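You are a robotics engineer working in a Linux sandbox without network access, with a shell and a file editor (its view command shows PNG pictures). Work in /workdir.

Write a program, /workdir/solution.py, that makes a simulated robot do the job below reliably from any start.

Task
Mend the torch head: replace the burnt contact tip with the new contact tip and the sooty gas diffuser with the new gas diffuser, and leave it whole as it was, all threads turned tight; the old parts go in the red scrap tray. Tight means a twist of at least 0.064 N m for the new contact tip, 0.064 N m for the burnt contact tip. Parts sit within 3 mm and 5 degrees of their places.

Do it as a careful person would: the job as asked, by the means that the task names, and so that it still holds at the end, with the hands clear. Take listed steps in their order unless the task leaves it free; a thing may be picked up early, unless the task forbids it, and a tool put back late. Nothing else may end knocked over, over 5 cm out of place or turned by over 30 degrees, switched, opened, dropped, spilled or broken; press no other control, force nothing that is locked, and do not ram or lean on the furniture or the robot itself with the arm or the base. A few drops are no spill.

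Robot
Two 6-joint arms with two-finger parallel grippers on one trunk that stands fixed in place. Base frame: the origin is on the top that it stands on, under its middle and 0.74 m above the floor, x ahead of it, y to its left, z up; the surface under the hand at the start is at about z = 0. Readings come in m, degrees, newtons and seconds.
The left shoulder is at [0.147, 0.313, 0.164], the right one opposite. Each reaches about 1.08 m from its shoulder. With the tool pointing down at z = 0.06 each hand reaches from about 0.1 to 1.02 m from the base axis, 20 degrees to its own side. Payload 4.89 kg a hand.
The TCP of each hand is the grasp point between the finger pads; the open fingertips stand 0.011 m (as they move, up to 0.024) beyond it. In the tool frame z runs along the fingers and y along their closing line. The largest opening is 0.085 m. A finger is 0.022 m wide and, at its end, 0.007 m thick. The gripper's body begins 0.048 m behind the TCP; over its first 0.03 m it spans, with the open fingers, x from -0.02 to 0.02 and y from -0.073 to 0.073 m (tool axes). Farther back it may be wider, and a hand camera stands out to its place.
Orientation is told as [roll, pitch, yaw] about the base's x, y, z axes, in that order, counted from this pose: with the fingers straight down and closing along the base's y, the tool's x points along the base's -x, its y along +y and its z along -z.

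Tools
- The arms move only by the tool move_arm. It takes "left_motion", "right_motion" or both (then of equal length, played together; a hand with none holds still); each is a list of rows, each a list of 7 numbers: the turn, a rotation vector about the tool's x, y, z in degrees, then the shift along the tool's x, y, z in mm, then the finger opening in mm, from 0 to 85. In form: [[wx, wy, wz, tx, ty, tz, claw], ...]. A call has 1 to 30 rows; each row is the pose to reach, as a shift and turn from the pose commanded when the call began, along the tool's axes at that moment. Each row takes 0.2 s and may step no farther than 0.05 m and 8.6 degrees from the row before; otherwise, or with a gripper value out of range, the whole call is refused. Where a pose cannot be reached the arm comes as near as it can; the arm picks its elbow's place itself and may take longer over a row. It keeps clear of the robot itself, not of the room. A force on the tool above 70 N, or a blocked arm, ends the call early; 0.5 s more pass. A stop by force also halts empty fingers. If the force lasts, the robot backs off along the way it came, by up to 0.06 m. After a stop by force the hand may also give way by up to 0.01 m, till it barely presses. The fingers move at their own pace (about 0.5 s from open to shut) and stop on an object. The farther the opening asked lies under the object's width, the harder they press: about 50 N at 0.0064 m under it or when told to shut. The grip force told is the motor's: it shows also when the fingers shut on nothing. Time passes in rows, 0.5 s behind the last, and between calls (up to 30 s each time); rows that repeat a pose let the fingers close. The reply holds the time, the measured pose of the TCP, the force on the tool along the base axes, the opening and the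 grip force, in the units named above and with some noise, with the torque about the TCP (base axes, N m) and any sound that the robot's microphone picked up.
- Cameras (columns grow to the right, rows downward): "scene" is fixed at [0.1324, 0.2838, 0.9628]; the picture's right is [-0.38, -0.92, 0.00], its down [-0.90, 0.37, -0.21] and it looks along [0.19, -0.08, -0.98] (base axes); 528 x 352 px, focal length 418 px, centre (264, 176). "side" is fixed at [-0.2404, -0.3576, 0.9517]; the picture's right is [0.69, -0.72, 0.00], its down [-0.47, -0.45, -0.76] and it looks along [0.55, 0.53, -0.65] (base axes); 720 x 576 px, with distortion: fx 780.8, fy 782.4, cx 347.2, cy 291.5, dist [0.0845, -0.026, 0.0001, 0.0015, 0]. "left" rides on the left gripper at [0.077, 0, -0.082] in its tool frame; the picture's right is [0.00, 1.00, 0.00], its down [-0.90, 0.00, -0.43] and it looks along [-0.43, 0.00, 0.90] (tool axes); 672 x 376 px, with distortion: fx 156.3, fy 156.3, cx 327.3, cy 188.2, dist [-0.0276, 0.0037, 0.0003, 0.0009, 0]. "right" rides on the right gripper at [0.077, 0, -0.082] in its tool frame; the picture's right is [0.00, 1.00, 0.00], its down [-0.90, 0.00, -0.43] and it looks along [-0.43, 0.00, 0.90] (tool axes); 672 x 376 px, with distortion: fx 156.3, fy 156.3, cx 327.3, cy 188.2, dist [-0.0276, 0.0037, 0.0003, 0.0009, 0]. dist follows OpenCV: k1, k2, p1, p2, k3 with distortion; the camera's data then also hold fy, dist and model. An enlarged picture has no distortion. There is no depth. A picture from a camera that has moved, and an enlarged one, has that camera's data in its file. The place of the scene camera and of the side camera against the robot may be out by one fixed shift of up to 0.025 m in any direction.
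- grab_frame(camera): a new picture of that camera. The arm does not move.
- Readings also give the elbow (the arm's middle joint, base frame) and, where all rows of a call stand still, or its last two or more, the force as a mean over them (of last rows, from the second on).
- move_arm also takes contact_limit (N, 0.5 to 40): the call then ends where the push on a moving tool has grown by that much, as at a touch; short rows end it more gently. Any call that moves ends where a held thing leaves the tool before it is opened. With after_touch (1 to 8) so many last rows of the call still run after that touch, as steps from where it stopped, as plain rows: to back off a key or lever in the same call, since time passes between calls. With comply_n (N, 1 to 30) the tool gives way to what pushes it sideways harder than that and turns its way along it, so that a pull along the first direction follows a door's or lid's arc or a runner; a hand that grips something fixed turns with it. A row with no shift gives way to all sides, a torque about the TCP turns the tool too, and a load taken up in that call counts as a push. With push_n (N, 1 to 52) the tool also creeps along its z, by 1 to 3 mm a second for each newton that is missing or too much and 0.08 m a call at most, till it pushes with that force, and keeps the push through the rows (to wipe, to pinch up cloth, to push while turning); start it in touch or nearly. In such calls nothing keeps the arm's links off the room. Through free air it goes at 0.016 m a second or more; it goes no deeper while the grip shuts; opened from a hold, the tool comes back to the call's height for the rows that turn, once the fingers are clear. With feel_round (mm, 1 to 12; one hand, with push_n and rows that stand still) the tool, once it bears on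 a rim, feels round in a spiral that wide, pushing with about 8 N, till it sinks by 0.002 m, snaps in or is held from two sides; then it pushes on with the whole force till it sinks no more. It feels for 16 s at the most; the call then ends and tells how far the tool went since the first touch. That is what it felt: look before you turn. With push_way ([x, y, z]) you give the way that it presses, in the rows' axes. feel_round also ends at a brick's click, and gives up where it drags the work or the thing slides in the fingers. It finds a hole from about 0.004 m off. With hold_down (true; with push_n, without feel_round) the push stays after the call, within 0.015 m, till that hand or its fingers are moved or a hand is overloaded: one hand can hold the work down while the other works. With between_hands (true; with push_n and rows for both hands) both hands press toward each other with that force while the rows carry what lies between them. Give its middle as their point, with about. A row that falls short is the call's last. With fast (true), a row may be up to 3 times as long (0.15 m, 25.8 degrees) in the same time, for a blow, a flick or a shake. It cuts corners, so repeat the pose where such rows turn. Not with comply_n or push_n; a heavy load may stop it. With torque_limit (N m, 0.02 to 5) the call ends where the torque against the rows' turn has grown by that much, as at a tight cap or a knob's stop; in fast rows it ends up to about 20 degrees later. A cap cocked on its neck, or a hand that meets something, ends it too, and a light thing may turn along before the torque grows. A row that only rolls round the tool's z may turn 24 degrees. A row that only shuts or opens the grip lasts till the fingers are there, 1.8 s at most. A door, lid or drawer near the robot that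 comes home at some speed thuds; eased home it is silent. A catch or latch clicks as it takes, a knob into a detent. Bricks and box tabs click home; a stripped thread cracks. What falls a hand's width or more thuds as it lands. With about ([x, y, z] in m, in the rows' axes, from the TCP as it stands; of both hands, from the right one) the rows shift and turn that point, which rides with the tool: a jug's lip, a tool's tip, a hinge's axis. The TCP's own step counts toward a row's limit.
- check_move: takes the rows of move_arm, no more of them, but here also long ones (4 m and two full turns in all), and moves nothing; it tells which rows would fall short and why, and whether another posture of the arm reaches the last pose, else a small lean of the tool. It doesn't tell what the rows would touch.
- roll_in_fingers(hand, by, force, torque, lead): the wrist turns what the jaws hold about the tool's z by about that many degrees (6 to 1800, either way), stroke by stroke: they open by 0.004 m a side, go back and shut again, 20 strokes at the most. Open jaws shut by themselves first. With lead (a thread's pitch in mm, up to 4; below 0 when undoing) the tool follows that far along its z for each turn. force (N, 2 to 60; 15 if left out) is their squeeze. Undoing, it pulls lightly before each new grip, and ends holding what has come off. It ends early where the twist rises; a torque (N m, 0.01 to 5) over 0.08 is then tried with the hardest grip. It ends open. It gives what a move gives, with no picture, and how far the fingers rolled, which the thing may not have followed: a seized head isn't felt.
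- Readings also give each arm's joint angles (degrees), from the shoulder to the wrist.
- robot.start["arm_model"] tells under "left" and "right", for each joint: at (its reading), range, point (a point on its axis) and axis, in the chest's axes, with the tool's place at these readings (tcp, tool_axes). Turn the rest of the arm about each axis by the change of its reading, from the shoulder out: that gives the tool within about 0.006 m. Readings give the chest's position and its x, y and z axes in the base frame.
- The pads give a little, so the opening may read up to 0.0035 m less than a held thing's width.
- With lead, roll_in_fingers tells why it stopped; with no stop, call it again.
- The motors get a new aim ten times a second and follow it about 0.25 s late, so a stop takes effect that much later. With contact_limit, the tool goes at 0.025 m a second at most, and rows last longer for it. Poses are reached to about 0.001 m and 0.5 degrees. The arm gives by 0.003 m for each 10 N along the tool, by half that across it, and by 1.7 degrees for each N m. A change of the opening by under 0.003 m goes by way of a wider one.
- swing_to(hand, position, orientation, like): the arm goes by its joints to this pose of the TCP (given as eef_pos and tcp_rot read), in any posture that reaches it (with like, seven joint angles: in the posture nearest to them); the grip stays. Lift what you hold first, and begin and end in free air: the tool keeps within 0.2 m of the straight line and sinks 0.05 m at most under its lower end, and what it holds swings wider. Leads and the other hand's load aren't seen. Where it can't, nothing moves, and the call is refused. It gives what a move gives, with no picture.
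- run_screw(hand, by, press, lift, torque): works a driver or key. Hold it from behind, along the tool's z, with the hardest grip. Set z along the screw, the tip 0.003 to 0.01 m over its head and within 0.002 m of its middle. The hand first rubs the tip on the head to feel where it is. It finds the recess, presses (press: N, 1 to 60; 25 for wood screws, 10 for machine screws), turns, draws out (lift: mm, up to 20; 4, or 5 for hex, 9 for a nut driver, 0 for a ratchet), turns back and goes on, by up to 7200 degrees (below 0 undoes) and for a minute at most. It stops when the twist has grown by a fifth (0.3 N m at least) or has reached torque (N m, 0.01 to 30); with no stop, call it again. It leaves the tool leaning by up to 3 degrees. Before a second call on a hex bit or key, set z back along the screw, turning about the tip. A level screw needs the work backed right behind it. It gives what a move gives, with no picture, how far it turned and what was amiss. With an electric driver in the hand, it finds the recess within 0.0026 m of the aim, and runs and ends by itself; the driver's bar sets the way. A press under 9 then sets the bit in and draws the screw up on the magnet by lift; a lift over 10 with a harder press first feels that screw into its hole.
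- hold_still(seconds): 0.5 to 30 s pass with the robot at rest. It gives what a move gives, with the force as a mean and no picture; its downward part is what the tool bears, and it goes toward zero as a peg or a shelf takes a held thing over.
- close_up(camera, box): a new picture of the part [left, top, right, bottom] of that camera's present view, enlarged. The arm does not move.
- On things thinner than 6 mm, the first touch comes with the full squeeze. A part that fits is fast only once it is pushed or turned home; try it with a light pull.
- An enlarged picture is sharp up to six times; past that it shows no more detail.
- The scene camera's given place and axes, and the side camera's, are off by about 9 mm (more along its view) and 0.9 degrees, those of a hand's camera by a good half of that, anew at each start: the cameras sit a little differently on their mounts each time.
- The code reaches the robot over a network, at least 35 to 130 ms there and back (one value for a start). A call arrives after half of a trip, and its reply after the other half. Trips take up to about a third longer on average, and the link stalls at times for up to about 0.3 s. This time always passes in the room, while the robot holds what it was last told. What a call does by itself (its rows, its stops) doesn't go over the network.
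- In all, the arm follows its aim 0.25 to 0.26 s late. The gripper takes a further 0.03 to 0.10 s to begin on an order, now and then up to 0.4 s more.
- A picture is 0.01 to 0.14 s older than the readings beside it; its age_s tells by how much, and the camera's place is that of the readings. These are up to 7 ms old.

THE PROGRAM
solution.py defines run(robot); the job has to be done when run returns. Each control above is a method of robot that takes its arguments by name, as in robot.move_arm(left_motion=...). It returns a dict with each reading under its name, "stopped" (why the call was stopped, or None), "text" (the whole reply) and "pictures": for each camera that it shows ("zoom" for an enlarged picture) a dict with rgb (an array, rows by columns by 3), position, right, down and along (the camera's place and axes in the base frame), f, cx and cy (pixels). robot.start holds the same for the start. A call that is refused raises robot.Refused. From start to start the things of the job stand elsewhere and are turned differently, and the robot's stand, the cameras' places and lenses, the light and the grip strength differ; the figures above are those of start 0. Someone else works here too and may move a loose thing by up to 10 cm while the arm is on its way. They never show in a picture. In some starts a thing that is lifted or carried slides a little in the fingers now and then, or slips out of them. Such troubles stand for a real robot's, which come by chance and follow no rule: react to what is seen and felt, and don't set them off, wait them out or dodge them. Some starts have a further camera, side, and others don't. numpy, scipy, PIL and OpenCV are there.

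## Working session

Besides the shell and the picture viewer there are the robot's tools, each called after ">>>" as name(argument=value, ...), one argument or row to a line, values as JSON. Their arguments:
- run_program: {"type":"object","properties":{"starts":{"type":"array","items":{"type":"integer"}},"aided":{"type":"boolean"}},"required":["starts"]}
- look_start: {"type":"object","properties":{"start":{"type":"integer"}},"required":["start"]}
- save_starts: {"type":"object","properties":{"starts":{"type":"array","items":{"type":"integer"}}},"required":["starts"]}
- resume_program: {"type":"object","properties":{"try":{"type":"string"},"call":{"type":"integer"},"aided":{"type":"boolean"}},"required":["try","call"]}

Start 0 reads:
time: 0.0
left_eef_pos: [0.3951, 0.5212, 0.3599]
left_tcp_rot: [0.0, 0.0, 0.0]
left_contact_force: [0.0, 0.3, -0.3]
left_torque: [0.0, 0.03, 0.01]
left_opening: 0.0854
left_grip_force: 0.0
left_joint angles: [-39.3, -23.0, 0.0, 106.1, 83.1, 90.0, -39.3]
left_elbow: [-0.063, 0.3097, 0.553]
right_eef_pos: [0.3851, 0.049, 0.3977]
right_tcp_rot: [0.0, 0.0, 0.0]
right_contact_force: [-0.6, -0.7, 0.5]
right_torque: [0.02, 0.0, 0.0]
right_opening: 0.0853
right_grip_force: 0.1
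right_joint angles: [41.7, 9.0, 0.0, 72.7, 81.8, 90.0, 41.7]
right_elbow: [0.1048, -0.3707, 0.5847]
chest position: [-0.0001, 0.0001, 0.1638]
chest axes: [[1.0, 0.0, 0.0], [0.0, 1.0, 0.0], [0.0, 0.0, 1.0]]
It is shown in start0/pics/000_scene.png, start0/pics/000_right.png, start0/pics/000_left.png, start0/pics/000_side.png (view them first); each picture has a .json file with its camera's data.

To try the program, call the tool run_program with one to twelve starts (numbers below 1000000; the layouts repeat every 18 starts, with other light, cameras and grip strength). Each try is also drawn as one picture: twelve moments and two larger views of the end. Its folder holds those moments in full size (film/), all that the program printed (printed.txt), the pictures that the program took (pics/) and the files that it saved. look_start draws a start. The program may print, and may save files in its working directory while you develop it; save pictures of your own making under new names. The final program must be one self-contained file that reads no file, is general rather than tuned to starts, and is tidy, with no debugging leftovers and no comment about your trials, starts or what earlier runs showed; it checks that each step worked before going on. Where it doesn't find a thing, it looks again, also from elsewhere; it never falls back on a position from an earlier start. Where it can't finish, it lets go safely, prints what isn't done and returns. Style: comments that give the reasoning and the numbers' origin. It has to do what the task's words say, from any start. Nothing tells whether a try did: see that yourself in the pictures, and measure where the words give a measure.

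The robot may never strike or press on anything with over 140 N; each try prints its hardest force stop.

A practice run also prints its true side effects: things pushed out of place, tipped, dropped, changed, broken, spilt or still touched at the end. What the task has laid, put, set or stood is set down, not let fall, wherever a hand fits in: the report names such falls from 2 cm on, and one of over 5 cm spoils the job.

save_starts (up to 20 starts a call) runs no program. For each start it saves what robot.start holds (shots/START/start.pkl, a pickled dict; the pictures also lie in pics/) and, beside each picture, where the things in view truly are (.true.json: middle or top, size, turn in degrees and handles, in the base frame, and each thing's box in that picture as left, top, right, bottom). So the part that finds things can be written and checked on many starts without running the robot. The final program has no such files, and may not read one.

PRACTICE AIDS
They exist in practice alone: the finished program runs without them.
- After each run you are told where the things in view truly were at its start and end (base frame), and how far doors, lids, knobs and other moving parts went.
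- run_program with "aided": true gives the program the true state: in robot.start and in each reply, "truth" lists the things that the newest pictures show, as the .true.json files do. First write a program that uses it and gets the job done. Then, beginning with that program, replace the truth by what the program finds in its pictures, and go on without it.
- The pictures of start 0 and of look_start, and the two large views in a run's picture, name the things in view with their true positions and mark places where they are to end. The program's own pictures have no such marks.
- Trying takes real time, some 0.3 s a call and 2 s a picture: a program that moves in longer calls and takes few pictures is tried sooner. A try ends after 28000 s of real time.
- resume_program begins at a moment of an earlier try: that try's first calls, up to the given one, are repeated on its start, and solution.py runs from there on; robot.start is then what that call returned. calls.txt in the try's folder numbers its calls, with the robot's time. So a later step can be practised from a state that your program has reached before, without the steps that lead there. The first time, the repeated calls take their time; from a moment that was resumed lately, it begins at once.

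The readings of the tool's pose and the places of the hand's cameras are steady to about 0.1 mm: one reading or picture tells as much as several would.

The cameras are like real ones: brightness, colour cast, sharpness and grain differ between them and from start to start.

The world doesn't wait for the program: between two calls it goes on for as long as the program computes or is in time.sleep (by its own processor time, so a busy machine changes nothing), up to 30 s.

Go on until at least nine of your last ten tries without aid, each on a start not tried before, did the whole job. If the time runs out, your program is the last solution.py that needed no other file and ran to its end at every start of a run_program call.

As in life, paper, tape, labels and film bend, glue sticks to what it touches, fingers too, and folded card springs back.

```bash
cd /workdir; ls -laR . | head -60; nproc; free -g; python3 -c "import numpy, scipy, cv2, PIL; print(numpy.__version__, scipy.__version__, cv2.__version__, PIL.__version__)"; python3 --version
```

```text
.:
total 16
drwxr-xr-x  4 agent agent 4096 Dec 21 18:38 .
drwxr-xr-x 22 root  root  4096 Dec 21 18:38 ..
drwxr-xr-x  2 agent agent 4096 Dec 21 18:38 pics
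drwxr-xr-x  3 agent agent 4096 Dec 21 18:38 start0

./pics:
total 8
drwxr-xr-x 2 agent agent 4096 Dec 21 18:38 .
drwxr-xr-x 4 agent agent 4096 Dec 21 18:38 ..

./start0:
total 12
drwxr-xr-x 3 agent agent 4096 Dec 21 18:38 .
drwxr-xr-x 4 agent agent 4096 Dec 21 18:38 ..
drwxr-xr-x 2 agent agent 4096 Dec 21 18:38 pics

./start0/pics:
total 1420
drwxr-xr-x 2 agent agent   4096 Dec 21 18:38 .
drwxr-xr-x 3 agent agent   4096 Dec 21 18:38 ..
-rw-r--r-- 1 agent agent    272 Jan  1  1970 000_left.json
-rw-r--r-- 1 agent agent 301722 Jan  1  1970 000_left.png
-rw-r--r-- 1 agent agent    273 Jan  1  1970 000_right.json
-rw-r--r-- 1 agent agent 317356 Jan  1  1970 000_right.png
-rw-r--r-- 1 agent agent    199 Jan  1  1970 000_scene.json
-rw-r--r-- 1 agent agent 282755 Jan  1  1970 000_scene.png
-rw-r--r-- 1 agent agent    274 Jan  1  1970 000_side.json
-rw-r--r-- 1 agent agent 517109 Jan  1  1970 000_side.png
2
               total        used        free      shared  buff/cache   available
Mem:               3           0           3           0           0           3
Swap:              0           0           0
2.3.5 1.16.1 4.12.0 12.3.0
Python 3.13.15
```

View /workdir/start0/pics/000_scene.png

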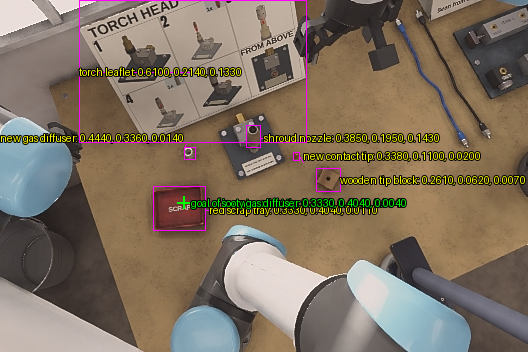

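View /workdir/start0/pics/000_side.png

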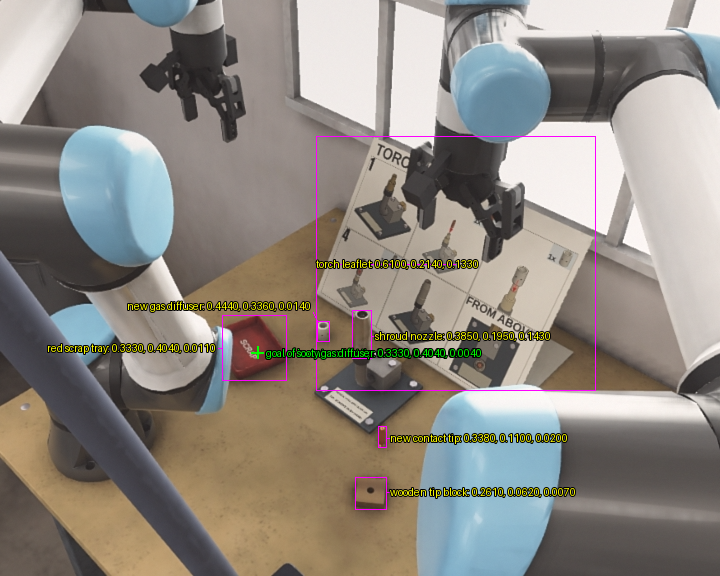

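View /workdir/start0/pics/000_right.png

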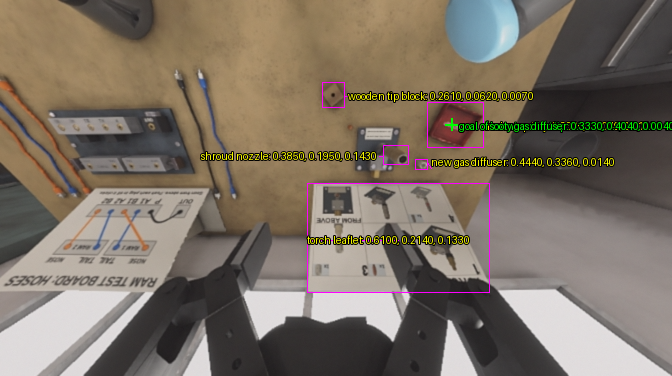

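View /workdir/start0/pics/000_left.png

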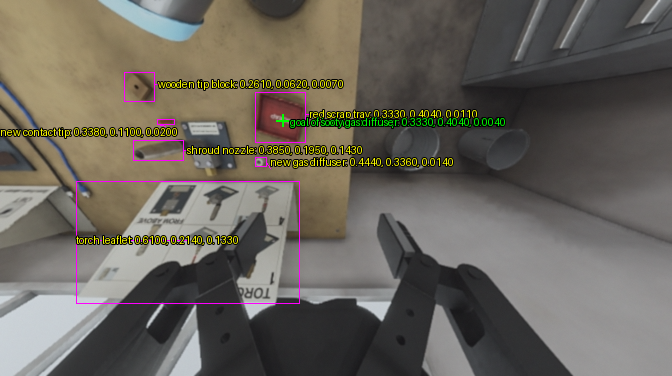

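>>> save_starts(
  starts=[0,1,2,3,4,5,6,7,8,9,10,11,12,13,14,15,16,17],
)

```text
shots/0: start.pkl, pics/000_scene.true.json, pics/000_right.true.json, pics/000_left.true.json, pics/000_side.true.json
shots/1: start.pkl, pics/000_scene.true.json, pics/000_right.true.json, pics/000_left.true.json, pics/000_side.true.json
shots/2: start.pkl, pics/000_scene.true.json, pics/000_right.true.json, pics/000_left.true.json, pics/000_side.true.json
shots/3: start.pkl, pics/000_scene.true.json, pics/000_right.true.json, pics/000_left.true.json, pics/000_side.true.json
shots/4: start.pkl, pics/000_scene.true.json, pics/000_right.true.json, pics/000_left.true.json, pics/000_side.true.json
shots/5: start.pkl, pics/000_scene.true.json, pics/000_right.true.json, pics/000_left.true.json, pics/000_side.true.json
shots/6: start.pkl, pics/000_scene.true.json, pics/000_right.true.json, pics/000_left.true.json, pics/000_side.true.json
shots/7: start.pkl, pics/000_scene.true.json, pics/000_right.true.json, pics/000_left.true.json, pics/000_side.true.json
shots/8: start.pkl, pics/000_scene.true.json, pics/000_right.true.json, pics/000_left.true.json, pics/000_side.true.json
shots/9: start.pkl, pics/000_scene.true.json, pics/000_right.true.json, pics/000_left.true.json, pics/000_side.true.json
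shots/10: start.pkl, pics/000_scene.true.json, pics/000_right.true.json, pics/000_left.true.json, pics/000_side.true.json
shots/11: start.pkl, pics/000_scene.true.json, pics/000_right.true.json, pics/000_left.true.json, pics/000_side.true.json
shots/12: start.pkl, pics/000_scene.true.json, pics/000_right.true.json, pics/000_left.true.json, pics/000_side.true.json
shots/13: start.pkl, pics/000_scene.true.json, pics/000_right.true.json, pics/000_left.true.json, pics/000_side.true.json
shots/14: start.pkl, pics/000_scene.true.json, pics/000_right.true.json, pics/000_left.true.json, pics/000_side.true.json
shots/15: start.pkl, pics/000_scene.true.json, pics/000_right.true.json, pics/000_left.true.json, pics/000_side.true.json
shots/16: start.pkl, pics/000_scene.true.json, pics/000_right.true.json, pics/000_left.true.json, pics/000_side.true.json
shots/17: start.pkl, pics/000_scene.true.json, pics/000_right.true.json, pics/000_left.true.json, pics/000_side.true.json
```

```bash
cd /workdir; for f in start0/pics/*.json; do echo $f; cat $f; echo; done; ls shots/0 shots/0/pics; cat shots/0/pics/*scene.true.json
```

```text
start0/pics/000_left.json
{"position": [0.3182, 0.5219, 0.4413], "right": [0.0006, 1.0, 0.0001], "down": [0.9033, -0.0006, 0.429], "along": [0.429, -0.0002, -0.9033], "f": 156.3, "cx": 327.3, "cy": 188.2, "fy": 156.3, "dist": [-0.0276, 0.0037, 0.0003, 0.0009, 0], "model": "radial", "age_s": 0.108}
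start0/pics/000_right.json
{"position": [0.3082, 0.0483, 0.4797], "right": [0.0005, 1.0, 0.0006], "down": [0.9032, -0.0006, 0.4292], "along": [0.4292, 0.0003, -0.9032], "f": 156.3, "cx": 327.3, "cy": 188.2, "fy": 156.3, "dist": [-0.0276, 0.0037, 0.0003, 0.0009, 0], "model": "radial", "age_s": 0.107}
start0/pics/000_scene.json
{"position": [0.1324, 0.2838, 0.9628], "right": [-0.3826, -0.9239, 0.0], "down": [-0.9032, 0.3741, -0.2103], "along": [0.1943, -0.0805, -0.9776], "f": 417.7, "cx": 264.0, "cy": 176.0, "age_s": 0.089}
start0/pics/000_side.json
{"position": [-0.2404, -0.3576, 0.9517], "right": [0.69, -0.7238, 0.0], "down": [-0.4694, -0.4474, -0.7612], "along": [0.551, 0.5252, -0.6485], "f": 780.8, "cx": 347.2, "cy": 291.5, "fy": 782.4, "dist": [0.0845, -0.026, 0.0001, 0.0015, 0], "model": "radial", "age_s": 0.092}
shots/0:
pics
start.pkl

shots/0/pics:
000_left.json
000_left.png
000_left.true.json
000_right.json
000_right.png
000_right.true.json
000_scene.json
000_scene.png
000_scene.true.json
000_side.json
000_side.png
000_side.true.json
{"time_s": 0.0, "things": [{"name": "new gas diffuser", "centre": [0.444, 0.336, 0.014], "size": [0.02, 0.02, 0.028], "yaw": 4.0, "tilt": 0, "foot_top_z": [0.0, 0.028], "box": [184, 147, 195, 159]}, {"name": "new contact tip", "centre": [0.338, 0.11, 0.02], "size": [0.012, 0.012, 0.04], "yaw": 30.0, "tilt": 0, "foot_top_z": [0.0, 0.04], "box": [293, 152, 299, 160]}, {"name": "shroud nozzle", "centre": [0.385, 0.195, 0.143], "size": [0.027, 0.027, 0.076], "yaw": -90.0, "tilt": 0, "foot_top_z": [0.105, 0.181], "box": [246, 125, 260, 147]}, {"name": "red scrap tray", "top": [0.333, 0.404, 0.004], "size": [0.1, 0.08], "yaw": -107.0}, {"name": "red scrap tray", "centre": [0.333, 0.404, 0.011], "size": [0.11, 0.09, 0.022], "yaw": -107.0, "tilt":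 0, "foot_top_z": [0.0, 0.022], "box": [153, 186, 205, 230]}, {"name": "wooden tip block", "centre": [0.261, 0.062, 0.007], "size": [0.04, 0.04, 0.014], "yaw": -53.0, "tilt": 0, "foot_top_z": [0.0, 0.014], "box": [316, 168, 340, 191]}, {"name": "torch leaflet", "centre": [0.61, 0.214, 0.133], "size": [0.42, 0.193, 0.265], "yaw": -90.0, "tilt": 0, "foot_top_z": [0.0, 0.265], "box": [79, 0, 306, 142]}]}
```

```bash
cd /workdir; cat > /tmp/a.py <<'E'
import json,glob,pickle
for s in range(18):
    d={}
    for f in sorted(glob.glob(f'shots/{s}/pics/*.true.json')):
        for t in json.load(open(f))['things']:
            if 'centre' in t: d[t['name']]=t
    print(s)
    for k,t in d.items(): print('   ',k,t['centre'],t['size'],t['yaw'],t['tilt'],t['foot_top_z'])
    st=pickle.load(open(f'shots/{s}/start.pkl','rb'))
    print('   ',st['left_eef_pos'],st['right_eef_pos'],st['left_tcp_rot'],st['right_tcp_rot'],list(st['pictures']))
st=pickle.load(open(f'shots/0/start.pkl','rb'))
for k,v in st.items():
    if k!='pictures': print(k,v)
for k,v in st['pictures'].items(): print(k,{a:b for a,b in v.items() if a!='rgb'})
E
python3 /tmp/a.py
```

```text
0
    new gas diffuser [0.444, 0.336, 0.014] [0.02, 0.02, 0.028] 4.0 0 [0.0, 0.028]
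    new contact tip [0.338, 0.11, 0.02] [0.012, 0.012, 0.04] 30.0 0 [0.0, 0.04]
    shroud nozzle [0.385, 0.195, 0.143] [0.027, 0.027, 0.076] -90.0 0 [0.105, 0.181]
    red scrap tray [0.333, 0.404, 0.011] [0.11, 0.09, 0.022] -107.0 0 [0.0, 0.022]
    wooden tip block [0.261, 0.062, 0.007] [0.04, 0.04, 0.014] -53.0 0 [0.0, 0.014]
    torch leaflet [0.61, 0.214, 0.133] [0.42, 0.193, 0.265] -90.0 0 [0.0, 0.265]
    [0.3951, 0.5212, 0.3599] [0.3851, 0.049, 0.3977] [0.0, 0.0, 0.0] [0.0, 0.0, 0.0] ['scene', 'right', 'left', 'side']
1
    new gas diffuser [0.336, 0.036, 0.014] [0.02, 0.02, 0.028] -19.0 0 [0.0, 0.028]
    new contact tip [0.417, -0.073, 0.02] [0.012, 0.012, 0.04] 97.0 0 [0.0, 0.04]
    shroud nozzle [0.385, 0.145, 0.143] [0.027, 0.027, 0.076] -90.0 0 [0.105, 0.181]
    burnt contact tip [0.385, 0.145, 0.157] [0.012, 0.012, 0.04] -90.0 0 [0.137, 0.177]
    red scrap tray [0.42, 0.296, 0.011] [0.11, 0.09, 0.022] -92.0 0 [0.0, 0.022]
    [0.4092, 0.3838, 0.4412] [0.387, -0.032, 0.4584] [0.0, 0.0, 0.0] [0.0, 0.0, 0.1] ['scene', 'right', 'left', 'side']
2
    new gas diffuser [0.278, 0.035, 0.014] [0.02, 0.02, 0.028] -47.0 0 [0.0, 0.028]
    new contact tip [0.429, -0.124, 0.02] [0.012, 0.012, 0.04] 174.0 0 [0.0, 0.04]
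    shroud nozzle [0.385, 0.095, 0.143] [0.027, 0.027, 0.076] -90.0 0 [0.105, 0.181]
    burnt contact tip [0.385, 0.095, 0.157] [0.012, 0.012, 0.04] -90.0 0 [0.137, 0.177]
    torch leaflet [0.599, 0.004, 0.133] [0.42, 0.193, 0.265] -85.0 0 [0.0, 0.265]
    wooden tip block [0.344, -0.002, 0.007] [0.04, 0.04, 0.014] -100.0 0 [0.0, 0.014]
    red scrap tray [0.378, 0.247, 0.011] [0.11, 0.09, 0.022] -70.0 0 [0.0, 0.022]
    [0.4446, 0.3423, 0.4381] [0.4718, -0.0535, 0.422] [0.0, 0.0, 0.0] [0.0, 0.0, 0.0] ['scene', 'right', 'left', 'side']
3
    new gas diffuser [0.204, 0.088, 0.014] [0.02, 0.02, 0.028] 106.0 0 [0.0, 0.028]
    new contact tip [0.405, -0.071, 0.02] [0.012, 0.012, 0.04] -29.0 0 [0.0, 0.04]
    shroud nozzle [0.385, 0.095, 0.143] [0.027, 0.027, 0.076] -90.0 0 [0.105, 0.181]
    burnt contact tip [0.385, 0.095, 0.157] [0.012, 0.012, 0.04] -90.0 0 [0.137, 0.177]
    torch leaflet [0.596, 0.092, 0.133] [0.42, 0.193, 0.265] -88.0 0 [0.0, 0.265]
    [0.469, 0.3084, 0.4418] [0.472, -0.052, 0.4271] [0.0, 0.0, 0.0] [0.0, 0.0, 0.0] ['scene', 'right', 'left', 'side']
4
    new gas diffuser [0.248, 0.13, 0.014] [0.02, 0.02, 0.028] 33.0 0 [0.0, 0.028]
    new contact tip [0.366, 0.194, 0.02] [0.012, 0.012, 0.04] 102.0 0 [0.0, 0.04]
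    shroud nozzle [0.335, 0.095, 0.143] [0.027, 0.027, 0.076] -90.0 0 [0.105, 0.181]
    burnt contact tip [0.335, 0.095, 0.157] [0.012, 0.012, 0.04] -90.0 0 [0.137, 0.177]
    torch leaflet [0.536, 0.193, 0.133] [0.42, 0.193, 0.265] -88.0 0 [0.0, 0.265]
    [0.478, 0.5552, 0.4568] [0.3877, 0.0228, 0.4447] [0.0, 0.0, 0.0] [0.0, 0.0, 0.0] ['scene', 'right', 'left', 'side']
5
    new gas diffuser [0.363, 0.21, 0.014] [0.02, 0.02, 0.028] -93.0 0 [0.0, 0.028]
    new contact tip [0.19, 0.22, 0.02] [0.012, 0.012, 0.04] -165.0 0 [0.0, 0.04]
    shroud nozzle [0.335, 0.095, 0.143] [0.027, 0.027, 0.076] -90.0 0 [0.105, 0.181]
    burnt contact tip [0.335, 0.095, 0.157] [0.012, 0.012, 0.04] -90.0 0 [0.137, 0.177]
    torch leaflet [0.548, -0.011, 0.133] [0.42, 0.193, 0.265] -99.0 0 [0.0, 0.265]
    wooden tip block [0.178, -0.007, 0.007] [0.04, 0.04, 0.014] -111.0 0 [0.0, 0.014]
    [0.4577, 0.658, 0.4328] [0.3852, 0.0489, 0.3791] [0.0, 0.0, 0.0] [0.1, 0.0, 0.0] ['scene', 'right', 'left', 'side']
6
    new gas diffuser [0.286, 0.029, 0.014] [0.02, 0.02, 0.028] -80.0 0 [0.0, 0.028]
    new contact tip [0.259, 0.095, 0.02] [0.012, 0.012, 0.04] 131.0 0 [0.0, 0.04]
    shroud nozzle [0.385, 0.095, 0.143] [0.027, 0.027, 0.076] -90.0 0 [0.105, 0.181]
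    burnt contact tip [0.385, 0.095, 0.157] [0.012, 0.012, 0.04] -90.0 0 [0.137, 0.177]
    torch leaflet [0.605, 0.092, 0.133] [0.42, 0.193, 0.265] -91.0 0 [0.0, 0.265]
    wooden tip block [0.445, -0.081, 0.007] [0.04, 0.04, 0.014] -56.0 0 [0.0, 0.014]
    red scrap tray [0.352, 0.303, 0.011] [0.11, 0.09, 0.022] -96.0 0 [0.0, 0.022]
    [0.4797, 0.4429, 0.3742] [0.4708, -0.0597, 0.4085] [0.0, 0.0, 0.0] [0.0, 0.0, 0.0] ['scene', 'right', 'left', 'side']
7
    new gas diffuser [0.131, -0.019, 0.014] [0.02, 0.02, 0.028] 53.0 0 [0.0, 0.028]
    new contact tip [0.402, -0.143, 0.02] [0.012, 0.012, 0.04] 163.0 0 [0.0, 0.04]
    shroud nozzle [0.385, 0.095, 0.143] [0.027, 0.027, 0.076] -90.0 0 [0.105, 0.181]
    burnt contact tip [0.385, 0.095, 0.157] [0.012, 0.012, 0.04] -90.0 0 [0.137, 0.177]
    torch leaflet [0.62, 0.139, 0.133] [0.42, 0.193, 0.265] -89.0 0 [0.0, 0.265]
    red scrap tray [0.338, 0.274, 0.011] [0.11, 0.09, 0.022] -110.0 0 [0.0, 0.022]
    [0.5368, 0.3693, 0.3793] [0.378, -0.0881, 0.459] [0.0, 0.0, 0.0] [0.0, 0.0, 0.0] ['scene', 'right', 'left', 'side']
8
    new gas diffuser [0.25, -0.03, 0.014] [0.02, 0.02, 0.028] -129.0 0 [0.0, 0.028]
    new contact tip [0.213, 0.191, 0.02] [0.012, 0.012, 0.04] 29.0 0 [0.0, 0.04]
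    shroud nozzle [0.335, 0.145, 0.143] [0.027, 0.027, 0.076] -90.0 0 [0.105, 0.181]
    torch leaflet [0.544, 0.14, 0.133] [0.42, 0.193, 0.265] -90.0 0 [0.0, 0.265]
    [0.4108, 0.5575, 0.4324] [0.3884, 0.0061, 0.4356] [0.0, 0.0, 0.0] [0.0, 0.0, 0.1] ['scene', 'right', 'left', 'side']
9
    new gas diffuser [0.189, 0.115, 0.014] [0.02, 0.02, 0.028] -154.0 0 [0.0, 0.028]
    new contact tip [0.229, 0.121, 0.02] [0.012, 0.012, 0.04] 99.0 0 [0.0, 0.04]
    shroud nozzle [0.335, 0.145, 0.143] [0.027, 0.027, 0.076] -90.0 0 [0.105, 0.181]
    burnt contact tip [0.335, 0.145, 0.157] [0.012, 0.012, 0.04] -90.0 0 [0.137, 0.177]
    torch leaflet [0.57, 0.086, 0.133] [0.42, 0.193, 0.265] -89.0 0 [0.0, 0.265]
    wooden tip block [0.342, -0.031, 0.007] [0.04, 0.04, 0.014] -51.0 0 [0.0, 0.014]
    red scrap tray [0.269, 0.277, 0.011] [0.11, 0.09, 0.022] -73.0 0 [0.0, 0.022]
    [0.4649, 0.4958, 0.3843] [0.3839, 0.0588, 0.3766] [0.0, 0.0, 0.0] [0.0, 0.0, 0.0] ['scene', 'right', 'left', 'side']
10
    new gas diffuser [0.278, -0.024, 0.014] [0.02, 0.02, 0.028] -149.0 0 [0.0, 0.028]
    new contact tip [0.356, 0.016, 0.02] [0.012, 0.012, 0.04] 109.0 0 [0.0, 0.04]
    shroud nozzle [0.335, 0.195, 0.143] [0.027, 0.027, 0.076] -90.0 0 [0.105, 0.181]
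    burnt contact tip [0.335, 0.195, 0.157] [0.012, 0.012, 0.04] -90.0 0 [0.137, 0.177]
    red scrap tray [0.337, 0.407, 0.011] [0.11, 0.09, 0.022] -85.0 0 [0.0, 0.022]
    wooden tip block [0.299, 0.049, 0.007] [0.04, 0.04, 0.014] -63.0 0 [0.0, 0.014]
    [0.4761, 0.5938, 0.3672] [0.3882, 0.0097, 0.4371] [0.0, 0.0, 0.0] [0.0, 0.0, 0.0] ['scene', 'right', 'left', 'side']
11
    new gas diffuser [0.291, -0.151, 0.014] [0.02, 0.02, 0.028] 21.0 0 [0.0, 0.028]
    new contact tip [0.43, -0.094, 0.02] [0.012, 0.012, 0.04] -120.0 0 [0.0, 0.04]
    shroud nozzle [0.385, 0.095, 0.143] [0.027, 0.027, 0.076] -90.0 0 [0.105, 0.181]
    burnt contact tip [0.385, 0.095, 0.157] [0.012, 0.012, 0.04] -90.0 0 [0.137, 0.177]
    torch leaflet [0.625, 0.139, 0.133] [0.42, 0.193, 0.265] -89.0 0 [0.0, 0.265]
    blue hose plug [0.551, -0.375, 0.008] [0.014, 0.017, 0.042] -90.0 91 [0.0, 0.017]
    red scrap tray [0.331, 0.245, 0.011] [0.11, 0.09, 0.022] -112.0 0 [0.0, 0.022]
    [0.5069, 0.2407, 0.416] [0.5444, -0.1357, 0.3659] [0.0, 0.0, 0.0] [0.0, 0.0, 0.0] ['scene', 'right', 'left', 'side']
12
    new gas diffuser [0.226, -0.008, 0.014] [0.02, 0.02, 0.028] 144.0 0 [0.0, 0.028]
    new contact tip [0.292, 0.205, 0.02] [0.012, 0.012, 0.04] -179.0 0 [0.0, 0.04]
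    shroud nozzle [0.385, 0.145, 0.143] [0.027, 0.027, 0.076] -90.0 0 [0.105, 0.181]
    burnt contact tip [0.385, 0.145, 0.157] [0.012, 0.012, 0.04] -90.0 0 [0.137, 0.177]
    torch leaflet [0.598, 0.025, 0.133] [0.42, 0.193, 0.265] -90.0 0 [0.0, 0.265]
    wooden tip block [0.219, 0.069, 0.007] [0.04, 0.04, 0.014] -54.0 0 [0.0, 0.014]
    red scrap tray [0.336, 0.331, 0.011] [0.11, 0.09, 0.022] -69.0 0 [0.0, 0.022]
    [0.3877, 0.4833, 0.379] [0.3851, 0.0505, 0.3323] [0.0, 0.0, 0.0] [0.0, 0.0, 0.0] ['scene', 'right', 'left', 'side']
13
    new gas diffuser [0.211, 0.21, 0.014] [0.02, 0.02, 0.028] 35.0 0 [0.0, 0.028]
    new contact tip [0.379, 0.111, 0.028] [0.012, 0.012, 0.04] -18.0 0 [0.008, 0.048]
    shroud nozzle [0.335, 0.145, 0.143] [0.027, 0.027, 0.076] -90.0 0 [0.105, 0.181]
    burnt contact tip [0.335, 0.145, 0.157] [0.012, 0.012, 0.04] -90.0 0 [0.137, 0.177]
    torch leaflet [0.552, 0.207, 0.133] [0.42, 0.193, 0.265] -95.0 0 [0.0, 0.265]
    wooden tip block [0.293, -0.032, 0.007] [0.04, 0.04, 0.014] -93.0 0 [0.0, 0.014]
    [0.4892, 0.5171, 0.3704] [0.4745, 0.0121, 0.3982] [0.0, 0.0, 0.0] [0.0, 0.0, 0.0] ['scene', 'right', 'left', 'side']
14
    new gas diffuser [0.385, 0.196, 0.014] [0.02, 0.02, 0.028] -29.0 0 [0.0, 0.028]
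    new contact tip [0.296, 0.014, 0.02] [0.012, 0.012, 0.04] -26.0 0 [0.0, 0.04]
    shroud nozzle [0.385, 0.095, 0.143] [0.027, 0.027, 0.076] -90.0 0 [0.105, 0.181]
    burnt contact tip [0.385, 0.095, 0.157] [0.012, 0.012, 0.04] -90.0 0 [0.137, 0.177]
    torch leaflet [0.604, 0.067, 0.133] [0.42, 0.193, 0.265] -86.0 0 [0.0, 0.265]
    wooden tip block [0.448, -0.036, 0.007] [0.04, 0.04, 0.014] -80.0 0 [0.0, 0.014]
    red scrap tray [0.374, 0.314, 0.011] [0.11, 0.09, 0.022] -94.0 0 [0.0, 0.022]
    [0.5087, 0.4693, 0.3763] [0.3881, 0.0168, 0.376] [0.0, 0.0, 0.0] [0.0, 0.0, 0.0] ['scene', 'right', 'left', 'side']
15
    new gas diffuser [0.187, 0.121, 0.014] [0.02, 0.02, 0.028] 164.0 0 [0.0, 0.028]
    new contact tip [0.442, 0.007, 0.02] [0.012, 0.012, 0.04] 175.0 0 [0.0, 0.04]
    shroud nozzle [0.385, 0.095, 0.143] [0.027, 0.027, 0.076] -90.0 0 [0.105, 0.181]
    burnt contact tip [0.385, 0.095, 0.157] [0.012, 0.012, 0.04] -90.0 0 [0.137, 0.177]
    torch leaflet [0.612, 0.011, 0.133] [0.42, 0.193, 0.265] -84.0 0 [0.0, 0.265]
    red scrap tray [0.417, 0.304, 0.011] [0.11, 0.09, 0.022] -109.0 0 [0.0, 0.022]
    [0.427, 0.3641, 0.431] [0.4677, -0.0804, 0.4178] [0.0, 0.0, 0.0] [0.0, 0.0, 0.0] ['scene', 'right', 'left', 'side']
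16
    new gas diffuser [0.097, 0.031, 0.014] [0.02, 0.02, 0.028] -84.0 0 [0.0, 0.028]
    new contact tip [0.46, 0.182, 0.02] [0.012, 0.012, 0.04] -34.0 0 [0.0, 0.04]
    shroud nozzle [0.385, 0.095, 0.143] [0.027, 0.027, 0.076] -90.0 0 [0.105, 0.181]
    burnt contact tip [0.385, 0.095, 0.157] [0.012, 0.012, 0.04] -90.0 0 [0.137, 0.177]
    torch leaflet [0.606, 0.089, 0.133] [0.42, 0.193, 0.265] -85.0 0 [0.0, 0.265]
    wooden tip block [0.395, -0.059, 0.007] [0.04, 0.04, 0.014] -108.0 0 [0.0, 0.014]
    [0.4213, 0.3708, 0.4526] [0.4744, 0.0006, 0.4228] [0.0, 0.0, 0.0] [0.0, 0.0, 0.0] ['scene', 'right', 'left', 'side']
17
    new gas diffuser [0.332, -0.102, 0.014] [0.02, 0.02, 0.028] 29.0 0 [0.0, 0.028]
    new contact tip [0.239, 0.091, 0.02] [0.012, 0.012, 0.04] 127.0 0 [0.0, 0.04]
    shroud nozzle [0.335, 0.145, 0.143] [0.027, 0.027, 0.076] -90.0 0 [0.105, 0.181]
    burnt contact tip [0.335, 0.145, 0.157] [0.012, 0.012, 0.04] -90.0 0 [0.137, 0.177]
    torch leaflet [0.55, 0.15, 0.133] [0.42, 0.193, 0.265] -84.0 0 [0.0, 0.265]
    wooden tip block [0.38, -0.015, 0.007] [0.04, 0.04, 0.014] -102.0 0 [0.0, 0.014]
    [0.5108, 0.4006, 0.4225] [0.3883, -0.0119, 0.3764] [0.0, 0.0, 0.0] [0.0, 0.0, 0.0] ['scene', 'right', 'left', 'side']
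stopped None
text time: 0.0
left_eef_pos: [0.3951, 0.5212, 0.3599]
left_tcp_rot: [0.0, 0.0, 0.0]
left_contact_force: [0.0, 0.3, -0.3]
left_torque: [0.0, 0.03, 0.01]
left_opening: 0.0854
left_grip_force: 0.0
left_joint angles: [-39.3, -23.0, 0.0, 106.1, 83.1, 90.0, -39.3]
left_elbow: [-0.063, 0.3097, 0.553]
right_eef_pos: [0.3851, 0.049, 0.3977]
right_tcp_rot: [0.0, 0.0, 0.0]
right_contact_force: [-0.6, -0.7, 0.5]
right_torque: [0.02, 0.0, 0.0]
right_opening: 0.0853
right_grip_force: 0.1
right_joint angles: [41.7, 9.0, 0.0, 72.7, 81.8, 90.0, 41.7]
right_elbow: [0.1048, -0.3707, 0.5847]
chest position: [-0.0001, 0.0001, 0.1638]
chest axes: [[1.0, 0.0, 0.0], [0.0, 1.0, 0.0], [0.0, 0.0, 1.0]]
time 0.0
left_eef_pos [0.3951, 0.5212, 0.3599]
left_tcp_rot [0.0, 0.0, 0.0]
left_contact_force [0.0, 0.3, -0.3]
left_torque [0.0, 0.03, 0.01]
left_opening 0.0854
left_grip_force 0.0
left_joint angles [-39.3, -23.0, 0.0, 106.1, 83.1, 90.0, -39.3]
left_elbow [-0.063, 0.3097, 0.553]
right_eef_pos [0.3851, 0.049, 0.3977]
right_tcp_rot [0.0, 0.0, 0.0]
right_contact_force [-0.6, -0.7, 0.5]
right_torque [0.02, 0.0, 0.0]
right_opening 0.0853
right_grip_force 0.1
right_joint angles [41.7, 9.0, 0.0, 72.7, 81.8, 90.0, 41.7]
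right_elbow [0.1048, -0.3707, 0.5847]
chest position [-0.0001, 0.0001, 0.1638]
chest axes [[1.0, 0.0, 0.0], [0.0, 1.0, 0.0], [0.0, 0.0, 1.0]]
arm_model {'left': {'at': [-39.33, -22.96, 0.0, 106.1, 83.14, 90.0, -39.33], 'range': [[-170.0, 170.0], [-95.0, 112.0], [0.0, 0.0], [2.0, 164.0], [-66.0, 273.0], [-170.0, 170.0], [-175.0, 175.0]], 'point': [[0.06, 0.42, 0.0], [0.1475, 0.3133, 0.0], [0.1475, 0.3133, 0.0], [-0.0638, 0.3095, 0.3914], [0.2372, 0.5562, 0.4382], [0.3177, 0.4579, 0.4382], [0.3951, 0.5213, 0.3382]], 'axis': [[0.0, 0.0, -1.0], [-0.6338, 0.7735, 0.0], [0.0, 0.0, 0.0], [-0.6338, 0.7735, 0.0], [0.6338, -0.7735, 0.0], [0.7735, 0.6338, 0.0], [0.0, 0.0, 1.0]], 'slides': [False, False, False, False, False, False, False], 'tcp': [0.3951, 0.5213, 0.1961], 'tool_axes': [[-1.0, 0.0001, 0.0], [0.0001, 1.0, 0.0], [0.0, 0.0, -1.0]]}, 'right': {'at': [41.67, 9.04, 0.0, 72.74, 81.79, 89.97, 41.68], 'range': [[-170.0, 170.0], [-95.0, 112.0], [0.0, 0.0], [2.0, 164.0], [-66.0, 273.0], [-170.0, 170.0], [-175.0, 175.0]], 'point': [[0.06, -0.42, 0.0], [-0.0318, -0.3169, 0.0], [-0.0318, -0.3169, 0.0], [0.1052, -0.3704, 0.4198], [0.395, -0.1124, 0.4759], [0.3106, -0.0176, 0.4759], [0.3853, 0.049, 0.3759]], 'axis': [[0.0, 0.0, 1.0], [-0.6649, 0.747, 0.0], [0.0, 0.0, 0.0], [-0.6649, 0.747, 0.0], [0.6649, -0.747, 0.0], [-0.747, -0.6649, -0.0004], [-0.0001, 0.0006, -1.0]], 'slides': [False, False, False, False, False, False, False], 'tcp': [0.3853, 0.049, 0.2338], 'tool_axes': [[-1.0, 0.0002, 0.0001], [0.0002, 1.0, 0.0006], [-0.0001, 0.0006, -1.0]]}}
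scene {'position': array([0.1324, 0.2838, 0.9628]), 'right': array([-0.3826, -0.9239,  0.    ]), 'down': array([-0.9032,  0.3741, -0.2103]), 'along': array([ 0.1943, -0.0805, -0.9776]), 'f': 417.7, 'cx': 264.0, 'cy': 176.0, 'age_s': 0.089}
right {'position': array([0.3082, 0.0483, 0.4797]), 'right': array([5.e-04, 1.e+00, 6.e-04]), 'down': array([ 9.032e-01, -6.000e-04,  4.292e-01]), 'along': array([ 4.292e-01,  3.000e-04, -9.032e-01]), 'f': 156.3, 'cx': 327.3, 'cy': 188.2, 'fy': 156.3, 'dist': array([-0.0276,  0.0037,  0.0003,  0.0009,  0.    ]), 'model': 'radial', 'age_s': 0.107}
left {'position': array([0.3182, 0.5219, 0.4413]), 'right': array([6.e-04, 1.e+00, 1.e-04]), 'down': array([ 9.033e-01, -6.000e-04,  4.290e-01]), 'along': array([ 4.290e-01, -2.000e-04, -9.033e-01]), 'f': 156.3, 'cx': 327.3, 'cy': 188.2, 'fy': 156.3, 'dist': array([-0.0276,  0.0037,  0.0003,  0.0009,  0.    ]), 'model': 'radial', 'age_s': 0.108}
side {'position': array([-0.2404, -0.3576,  0.9517]), 'right': array([ 0.69  , -0.7238,  0.    ]), 'down': array([-0.4694, -0.4474, -0.7612]), 'along': array([ 0.551 ,  0.5252, -0.6485]), 'f': 780.8, 'cx': 347.2, 'cy': 291.5, 'fy': 782.4, 'dist': array([ 0.0845, -0.026 ,  0.0001,  0.0015,  0.    ]), 'model': 'radial', 'age_s': 0.092}
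```

```bash
cd /workdir; cat > solution.py <<'E'
import numpy as np
def run(robot):
    r = robot.close_up(camera="scene", box=[70,0,320,150]); print(r['text']); print({k:v for k,v in r['pictures']['zoom'].items() if k!='rgb'}, r['pictures']['zoom']['rgb'].shape)
    for b in ([75,0,175,70],[140,0,240,70],[210,0,310,70],[100,70,200,140],[170,50,270,120],[220,25,310,105],[210,105,298,185]):
        r = robot.close_up(camera="scene", box=b); print(r['pictures']['zoom']['rgb'].shape)
    for b in ([310,130,600,400],[300,290,430,440],[340,410,420,520],[305,305,385,385]):
        r = robot.close_up(camera="side", box=b); print(r['pictures']['zoom']['rgb'].shape)
    r = robot.close_up(camera="right", box=[300,120,500,300]); print(r['pictures']['zoom']['rgb'].shape)
    print(r['text'])
    print([a for a in dir(robot)])
E
mkdir -p /tmp/v; cat > /tmp/m.py <<'E'
import sys,cv2,numpy as np
out=sys.argv[1]; cols=int(sys.argv[2]); w=int(sys.argv[3]); fs=sys.argv[4:]
ims=[]
for f in fs:
    im=cv2.imread(f); h=int(im.shape[0]*w/im.shape[1]); im=cv2.resize(im,(w,h),interpolation=cv2.INTER_AREA if w<im.shape[1] else cv2.INTER_CUBIC)
    cv2.putText(im,'/'.join(f.split('/')[-3:]),(2,12),0,0.4,(0,255,0),1); ims.append(im)
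H=max(i.shape[0] for i in ims)
ims=[np.vstack([i,np.zeros((H-i.shape[0],w,3),np.uint8)]) for i in ims]
while len(ims)%cols: ims.append(np.zeros_like(ims[0]))
cv2.imwrite(out,np.vstack([np.hstack(ims[i:i+cols]) for i in range(0,len(ims),cols)]))
E
python3 /tmp/m.py /tmp/v/a.png 4 480 $(for i in 0 1 2 3 4 5 6 7 8 9 10 11 12 13 14 15; do echo shots/$i/pics/000_scene.png; done)
```

```text
(no output)
```

>>> run_program(
  starts=[0],
  aided=true,
)

```text
start 0: the program ran to its end; ended at 1 s after 13 calls; force stops 0; side effects: none; picture: runs/002_start0/film.png
truly, at the start (base frame, m): new gas diffuser middle [0.444, 0.336, 0.014], turned 4.0 degrees; new contact tip middle [0.338, 0.11, 0.02], turned 30.0 degrees; shroud nozzle middle [0.385, 0.195, 0.143], turned -90.0 degrees; red scrap tray top [0.333, 0.404, 0.004], turned -107.0 degrees; red scrap tray middle [0.333, 0.404, 0.011], turned -107.0 degrees; wooden tip block middle [0.261, 0.062, 0.007], turned -53.0 degrees; torch leaflet middle [0.61, 0.214, 0.133], turned -90.0 degrees
truly, at the end (base frame, m): new gas diffuser middle [0.444, 0.336, 0.014], turned 4.0 degrees; new contact tip middle [0.338, 0.11, 0.02], turned 30.0 degrees; shroud nozzle middle [0.385, 0.195, 0.143], turned -90.0 degrees; burnt contact tip middle [0.385, 0.195, 0.157], turned -90.0 degrees; red scrap tray top [0.333, 0.404, 0.004], turned -107.0 degrees; red scrap tray middle [0.333, 0.404, 0.011], turned -107.0 degrees; wooden tip block middle [0.261, 0.062, 0.007], turned -53.0 degrees; torch leaflet middle [0.61, 0.214, 0.133], turned -90.0 degrees
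2.11 times; it has an f, cx and cy of its own
{'position': array([0.1324, 0.2838, 0.9628]), 'right': array([-0.3826, -0.9239,  0.    ]), 'down': array([-0.9032,  0.3741, -0.2103]), 'along': array([ 0.1943, -0.0805, -0.9776]), 'f': 882.1, 'cx': 409.7, 'cy': 371.7, 'age_s': 0.109} (352, 528, 3)
(352, 528, 3)
(352, 528, 3)
(352, 528, 3)
(352, 528, 3)
(352, 528, 3)
(352, 528, 3)
(352, 528, 3)
(579, 720, 3)
(579, 720, 3)
(579, 720, 3)
(579, 720, 3)
(378, 672, 3)
2.03 times; it has an f, cx and cy of its own
['Refused', '__class__', '__delattr__', '__dict__', '__dir__', '__doc__', '__eq__', '__firstlineno__', '__format__', '__ge__', '__getattr__', '__getattribute__', '__getstate__', '__gt__', '__hash__', '__init__', '__init_subclass__', '__le__', '__lt__', '__module__', '__ne__', '__new__', '__reduce__', '__reduce_ex__', '__repr__', '__setattr__', '__sizeof__', '__static_attributes__', '__str__', '__subclasshook__', '__weakref__', '_answer', '_n', 'start']
```

View /tmp/v/a.png

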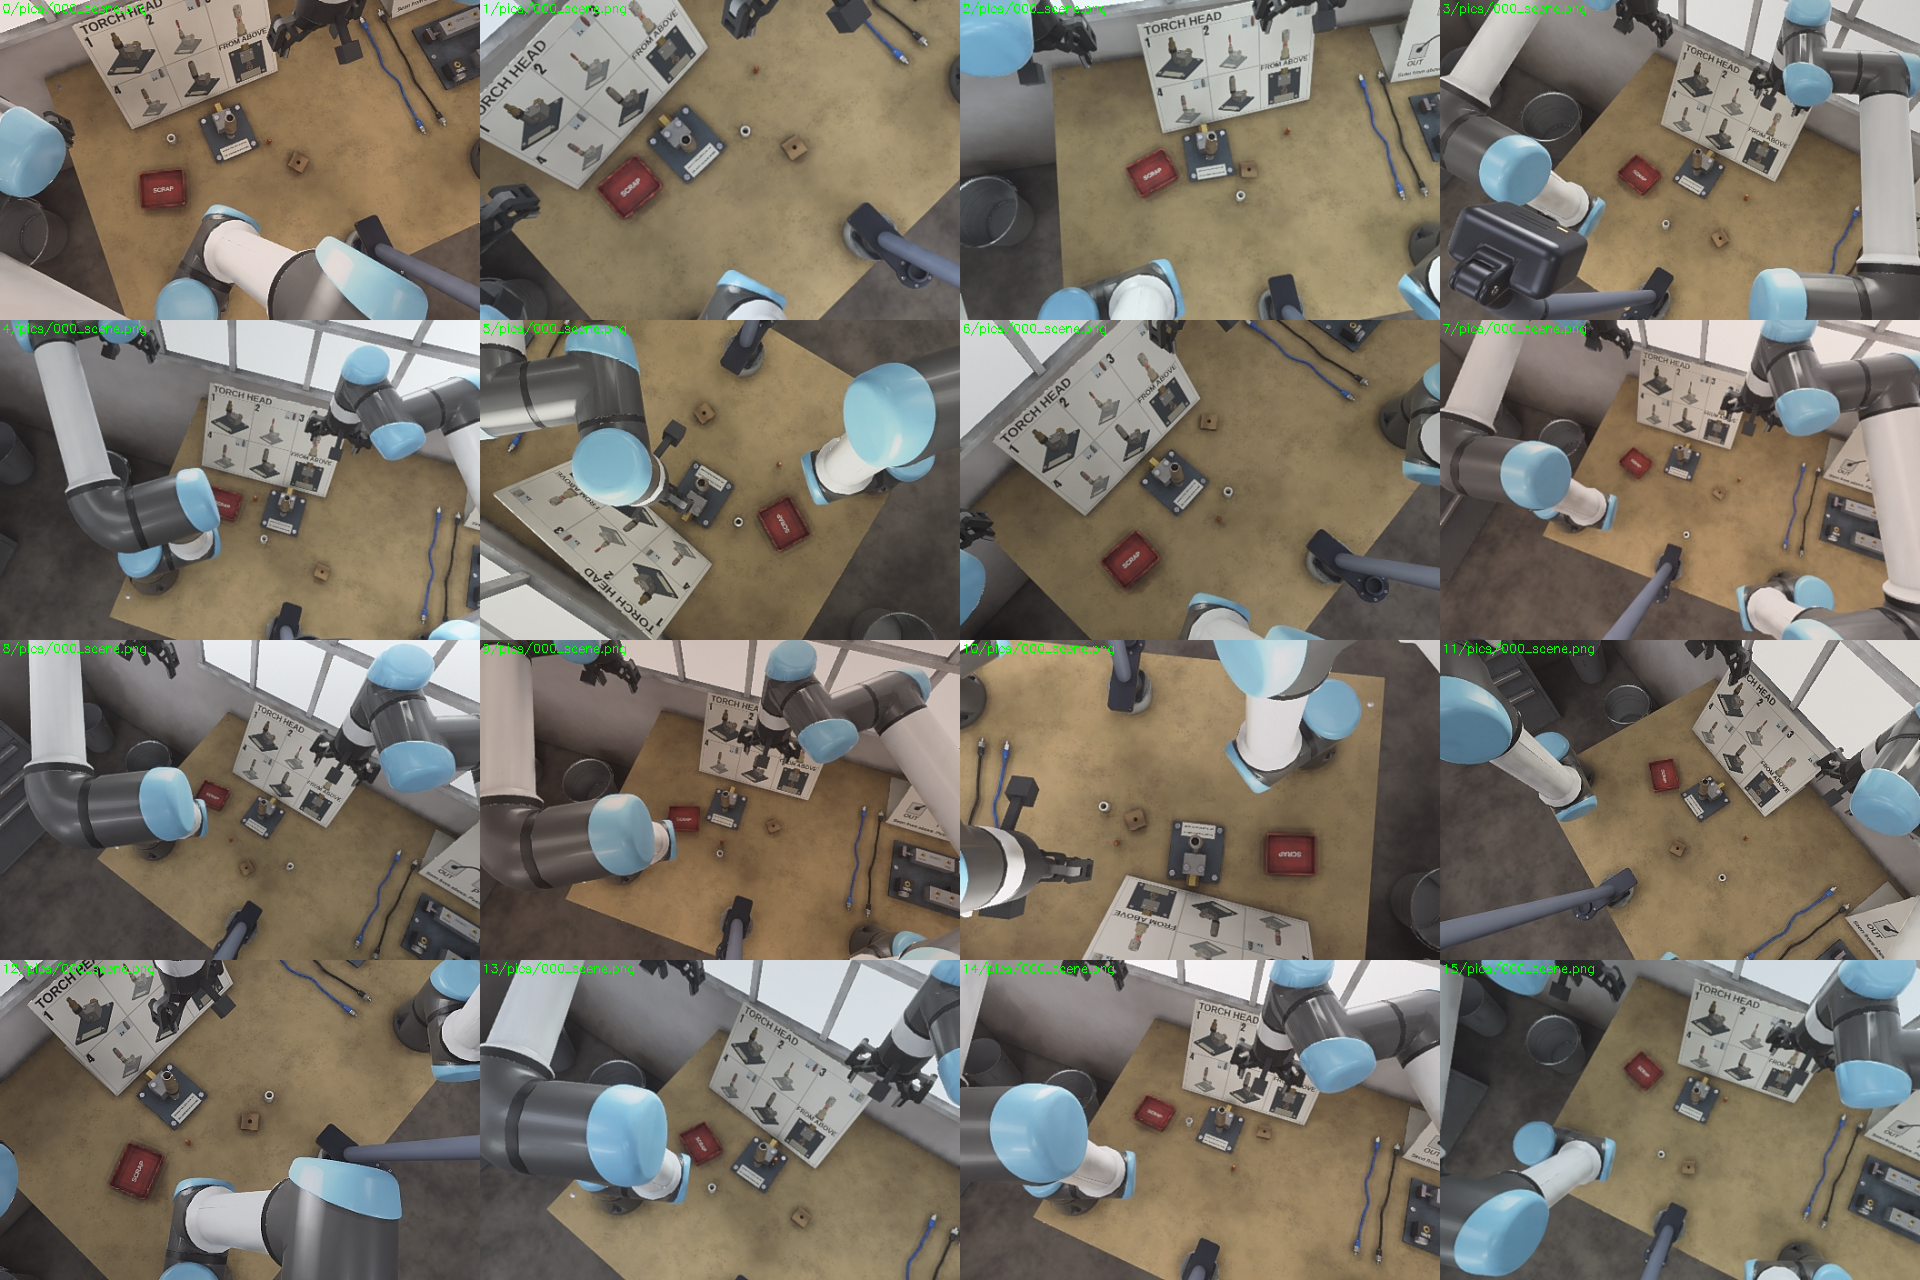

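```bash
cd /workdir; ls runs/002_start0 runs/002_start0/pics; cat runs/002_start0/calls.txt; python3 /tmp/m.py /tmp/v/a.png 3 640 $(ls runs/002_start0/pics/*zoom*.png | head -9);  python3 /tmp/m.py /tmp/v/b.png 2 900 $(ls runs/002_start0/pics/*zoom*.png | tail -4)
```

```text
runs/002_start0:
calls.txt
film
film.png
pics
printed.txt
solution.py

runs/002_start0/pics:
000_left.json
000_left.png
000_right.json
000_right.png
000_scene.json
000_scene.png
000_side.json
000_side.png
001_zoom.json
001_zoom.png
002_zoom.json
002_zoom.png
003_zoom.json
003_zoom.png
004_zoom.json
004_zoom.png
005_zoom.json
005_zoom.png
006_zoom.json
006_zoom.png
007_zoom.json
007_zoom.png
008_zoom.json
008_zoom.png
009_zoom.json
009_zoom.png
010_zoom.json
010_zoom.png
011_zoom.json
011_zoom.png
012_zoom.json
012_zoom.png
013_zoom.json
013_zoom.png
1 0.1 s close_up
2 0.2 s close_up
3 0.3 s close_up
4 0.4 s close_up
5 0.6 s close_up
6 0.7 s close_up
7 0.8 s close_up
8 0.9 s close_up
9 0.9 s close_up
10 1.0 s close_up
11 1.1 s close_up
12 1.2 s close_up
13 1.3 s close_up
```

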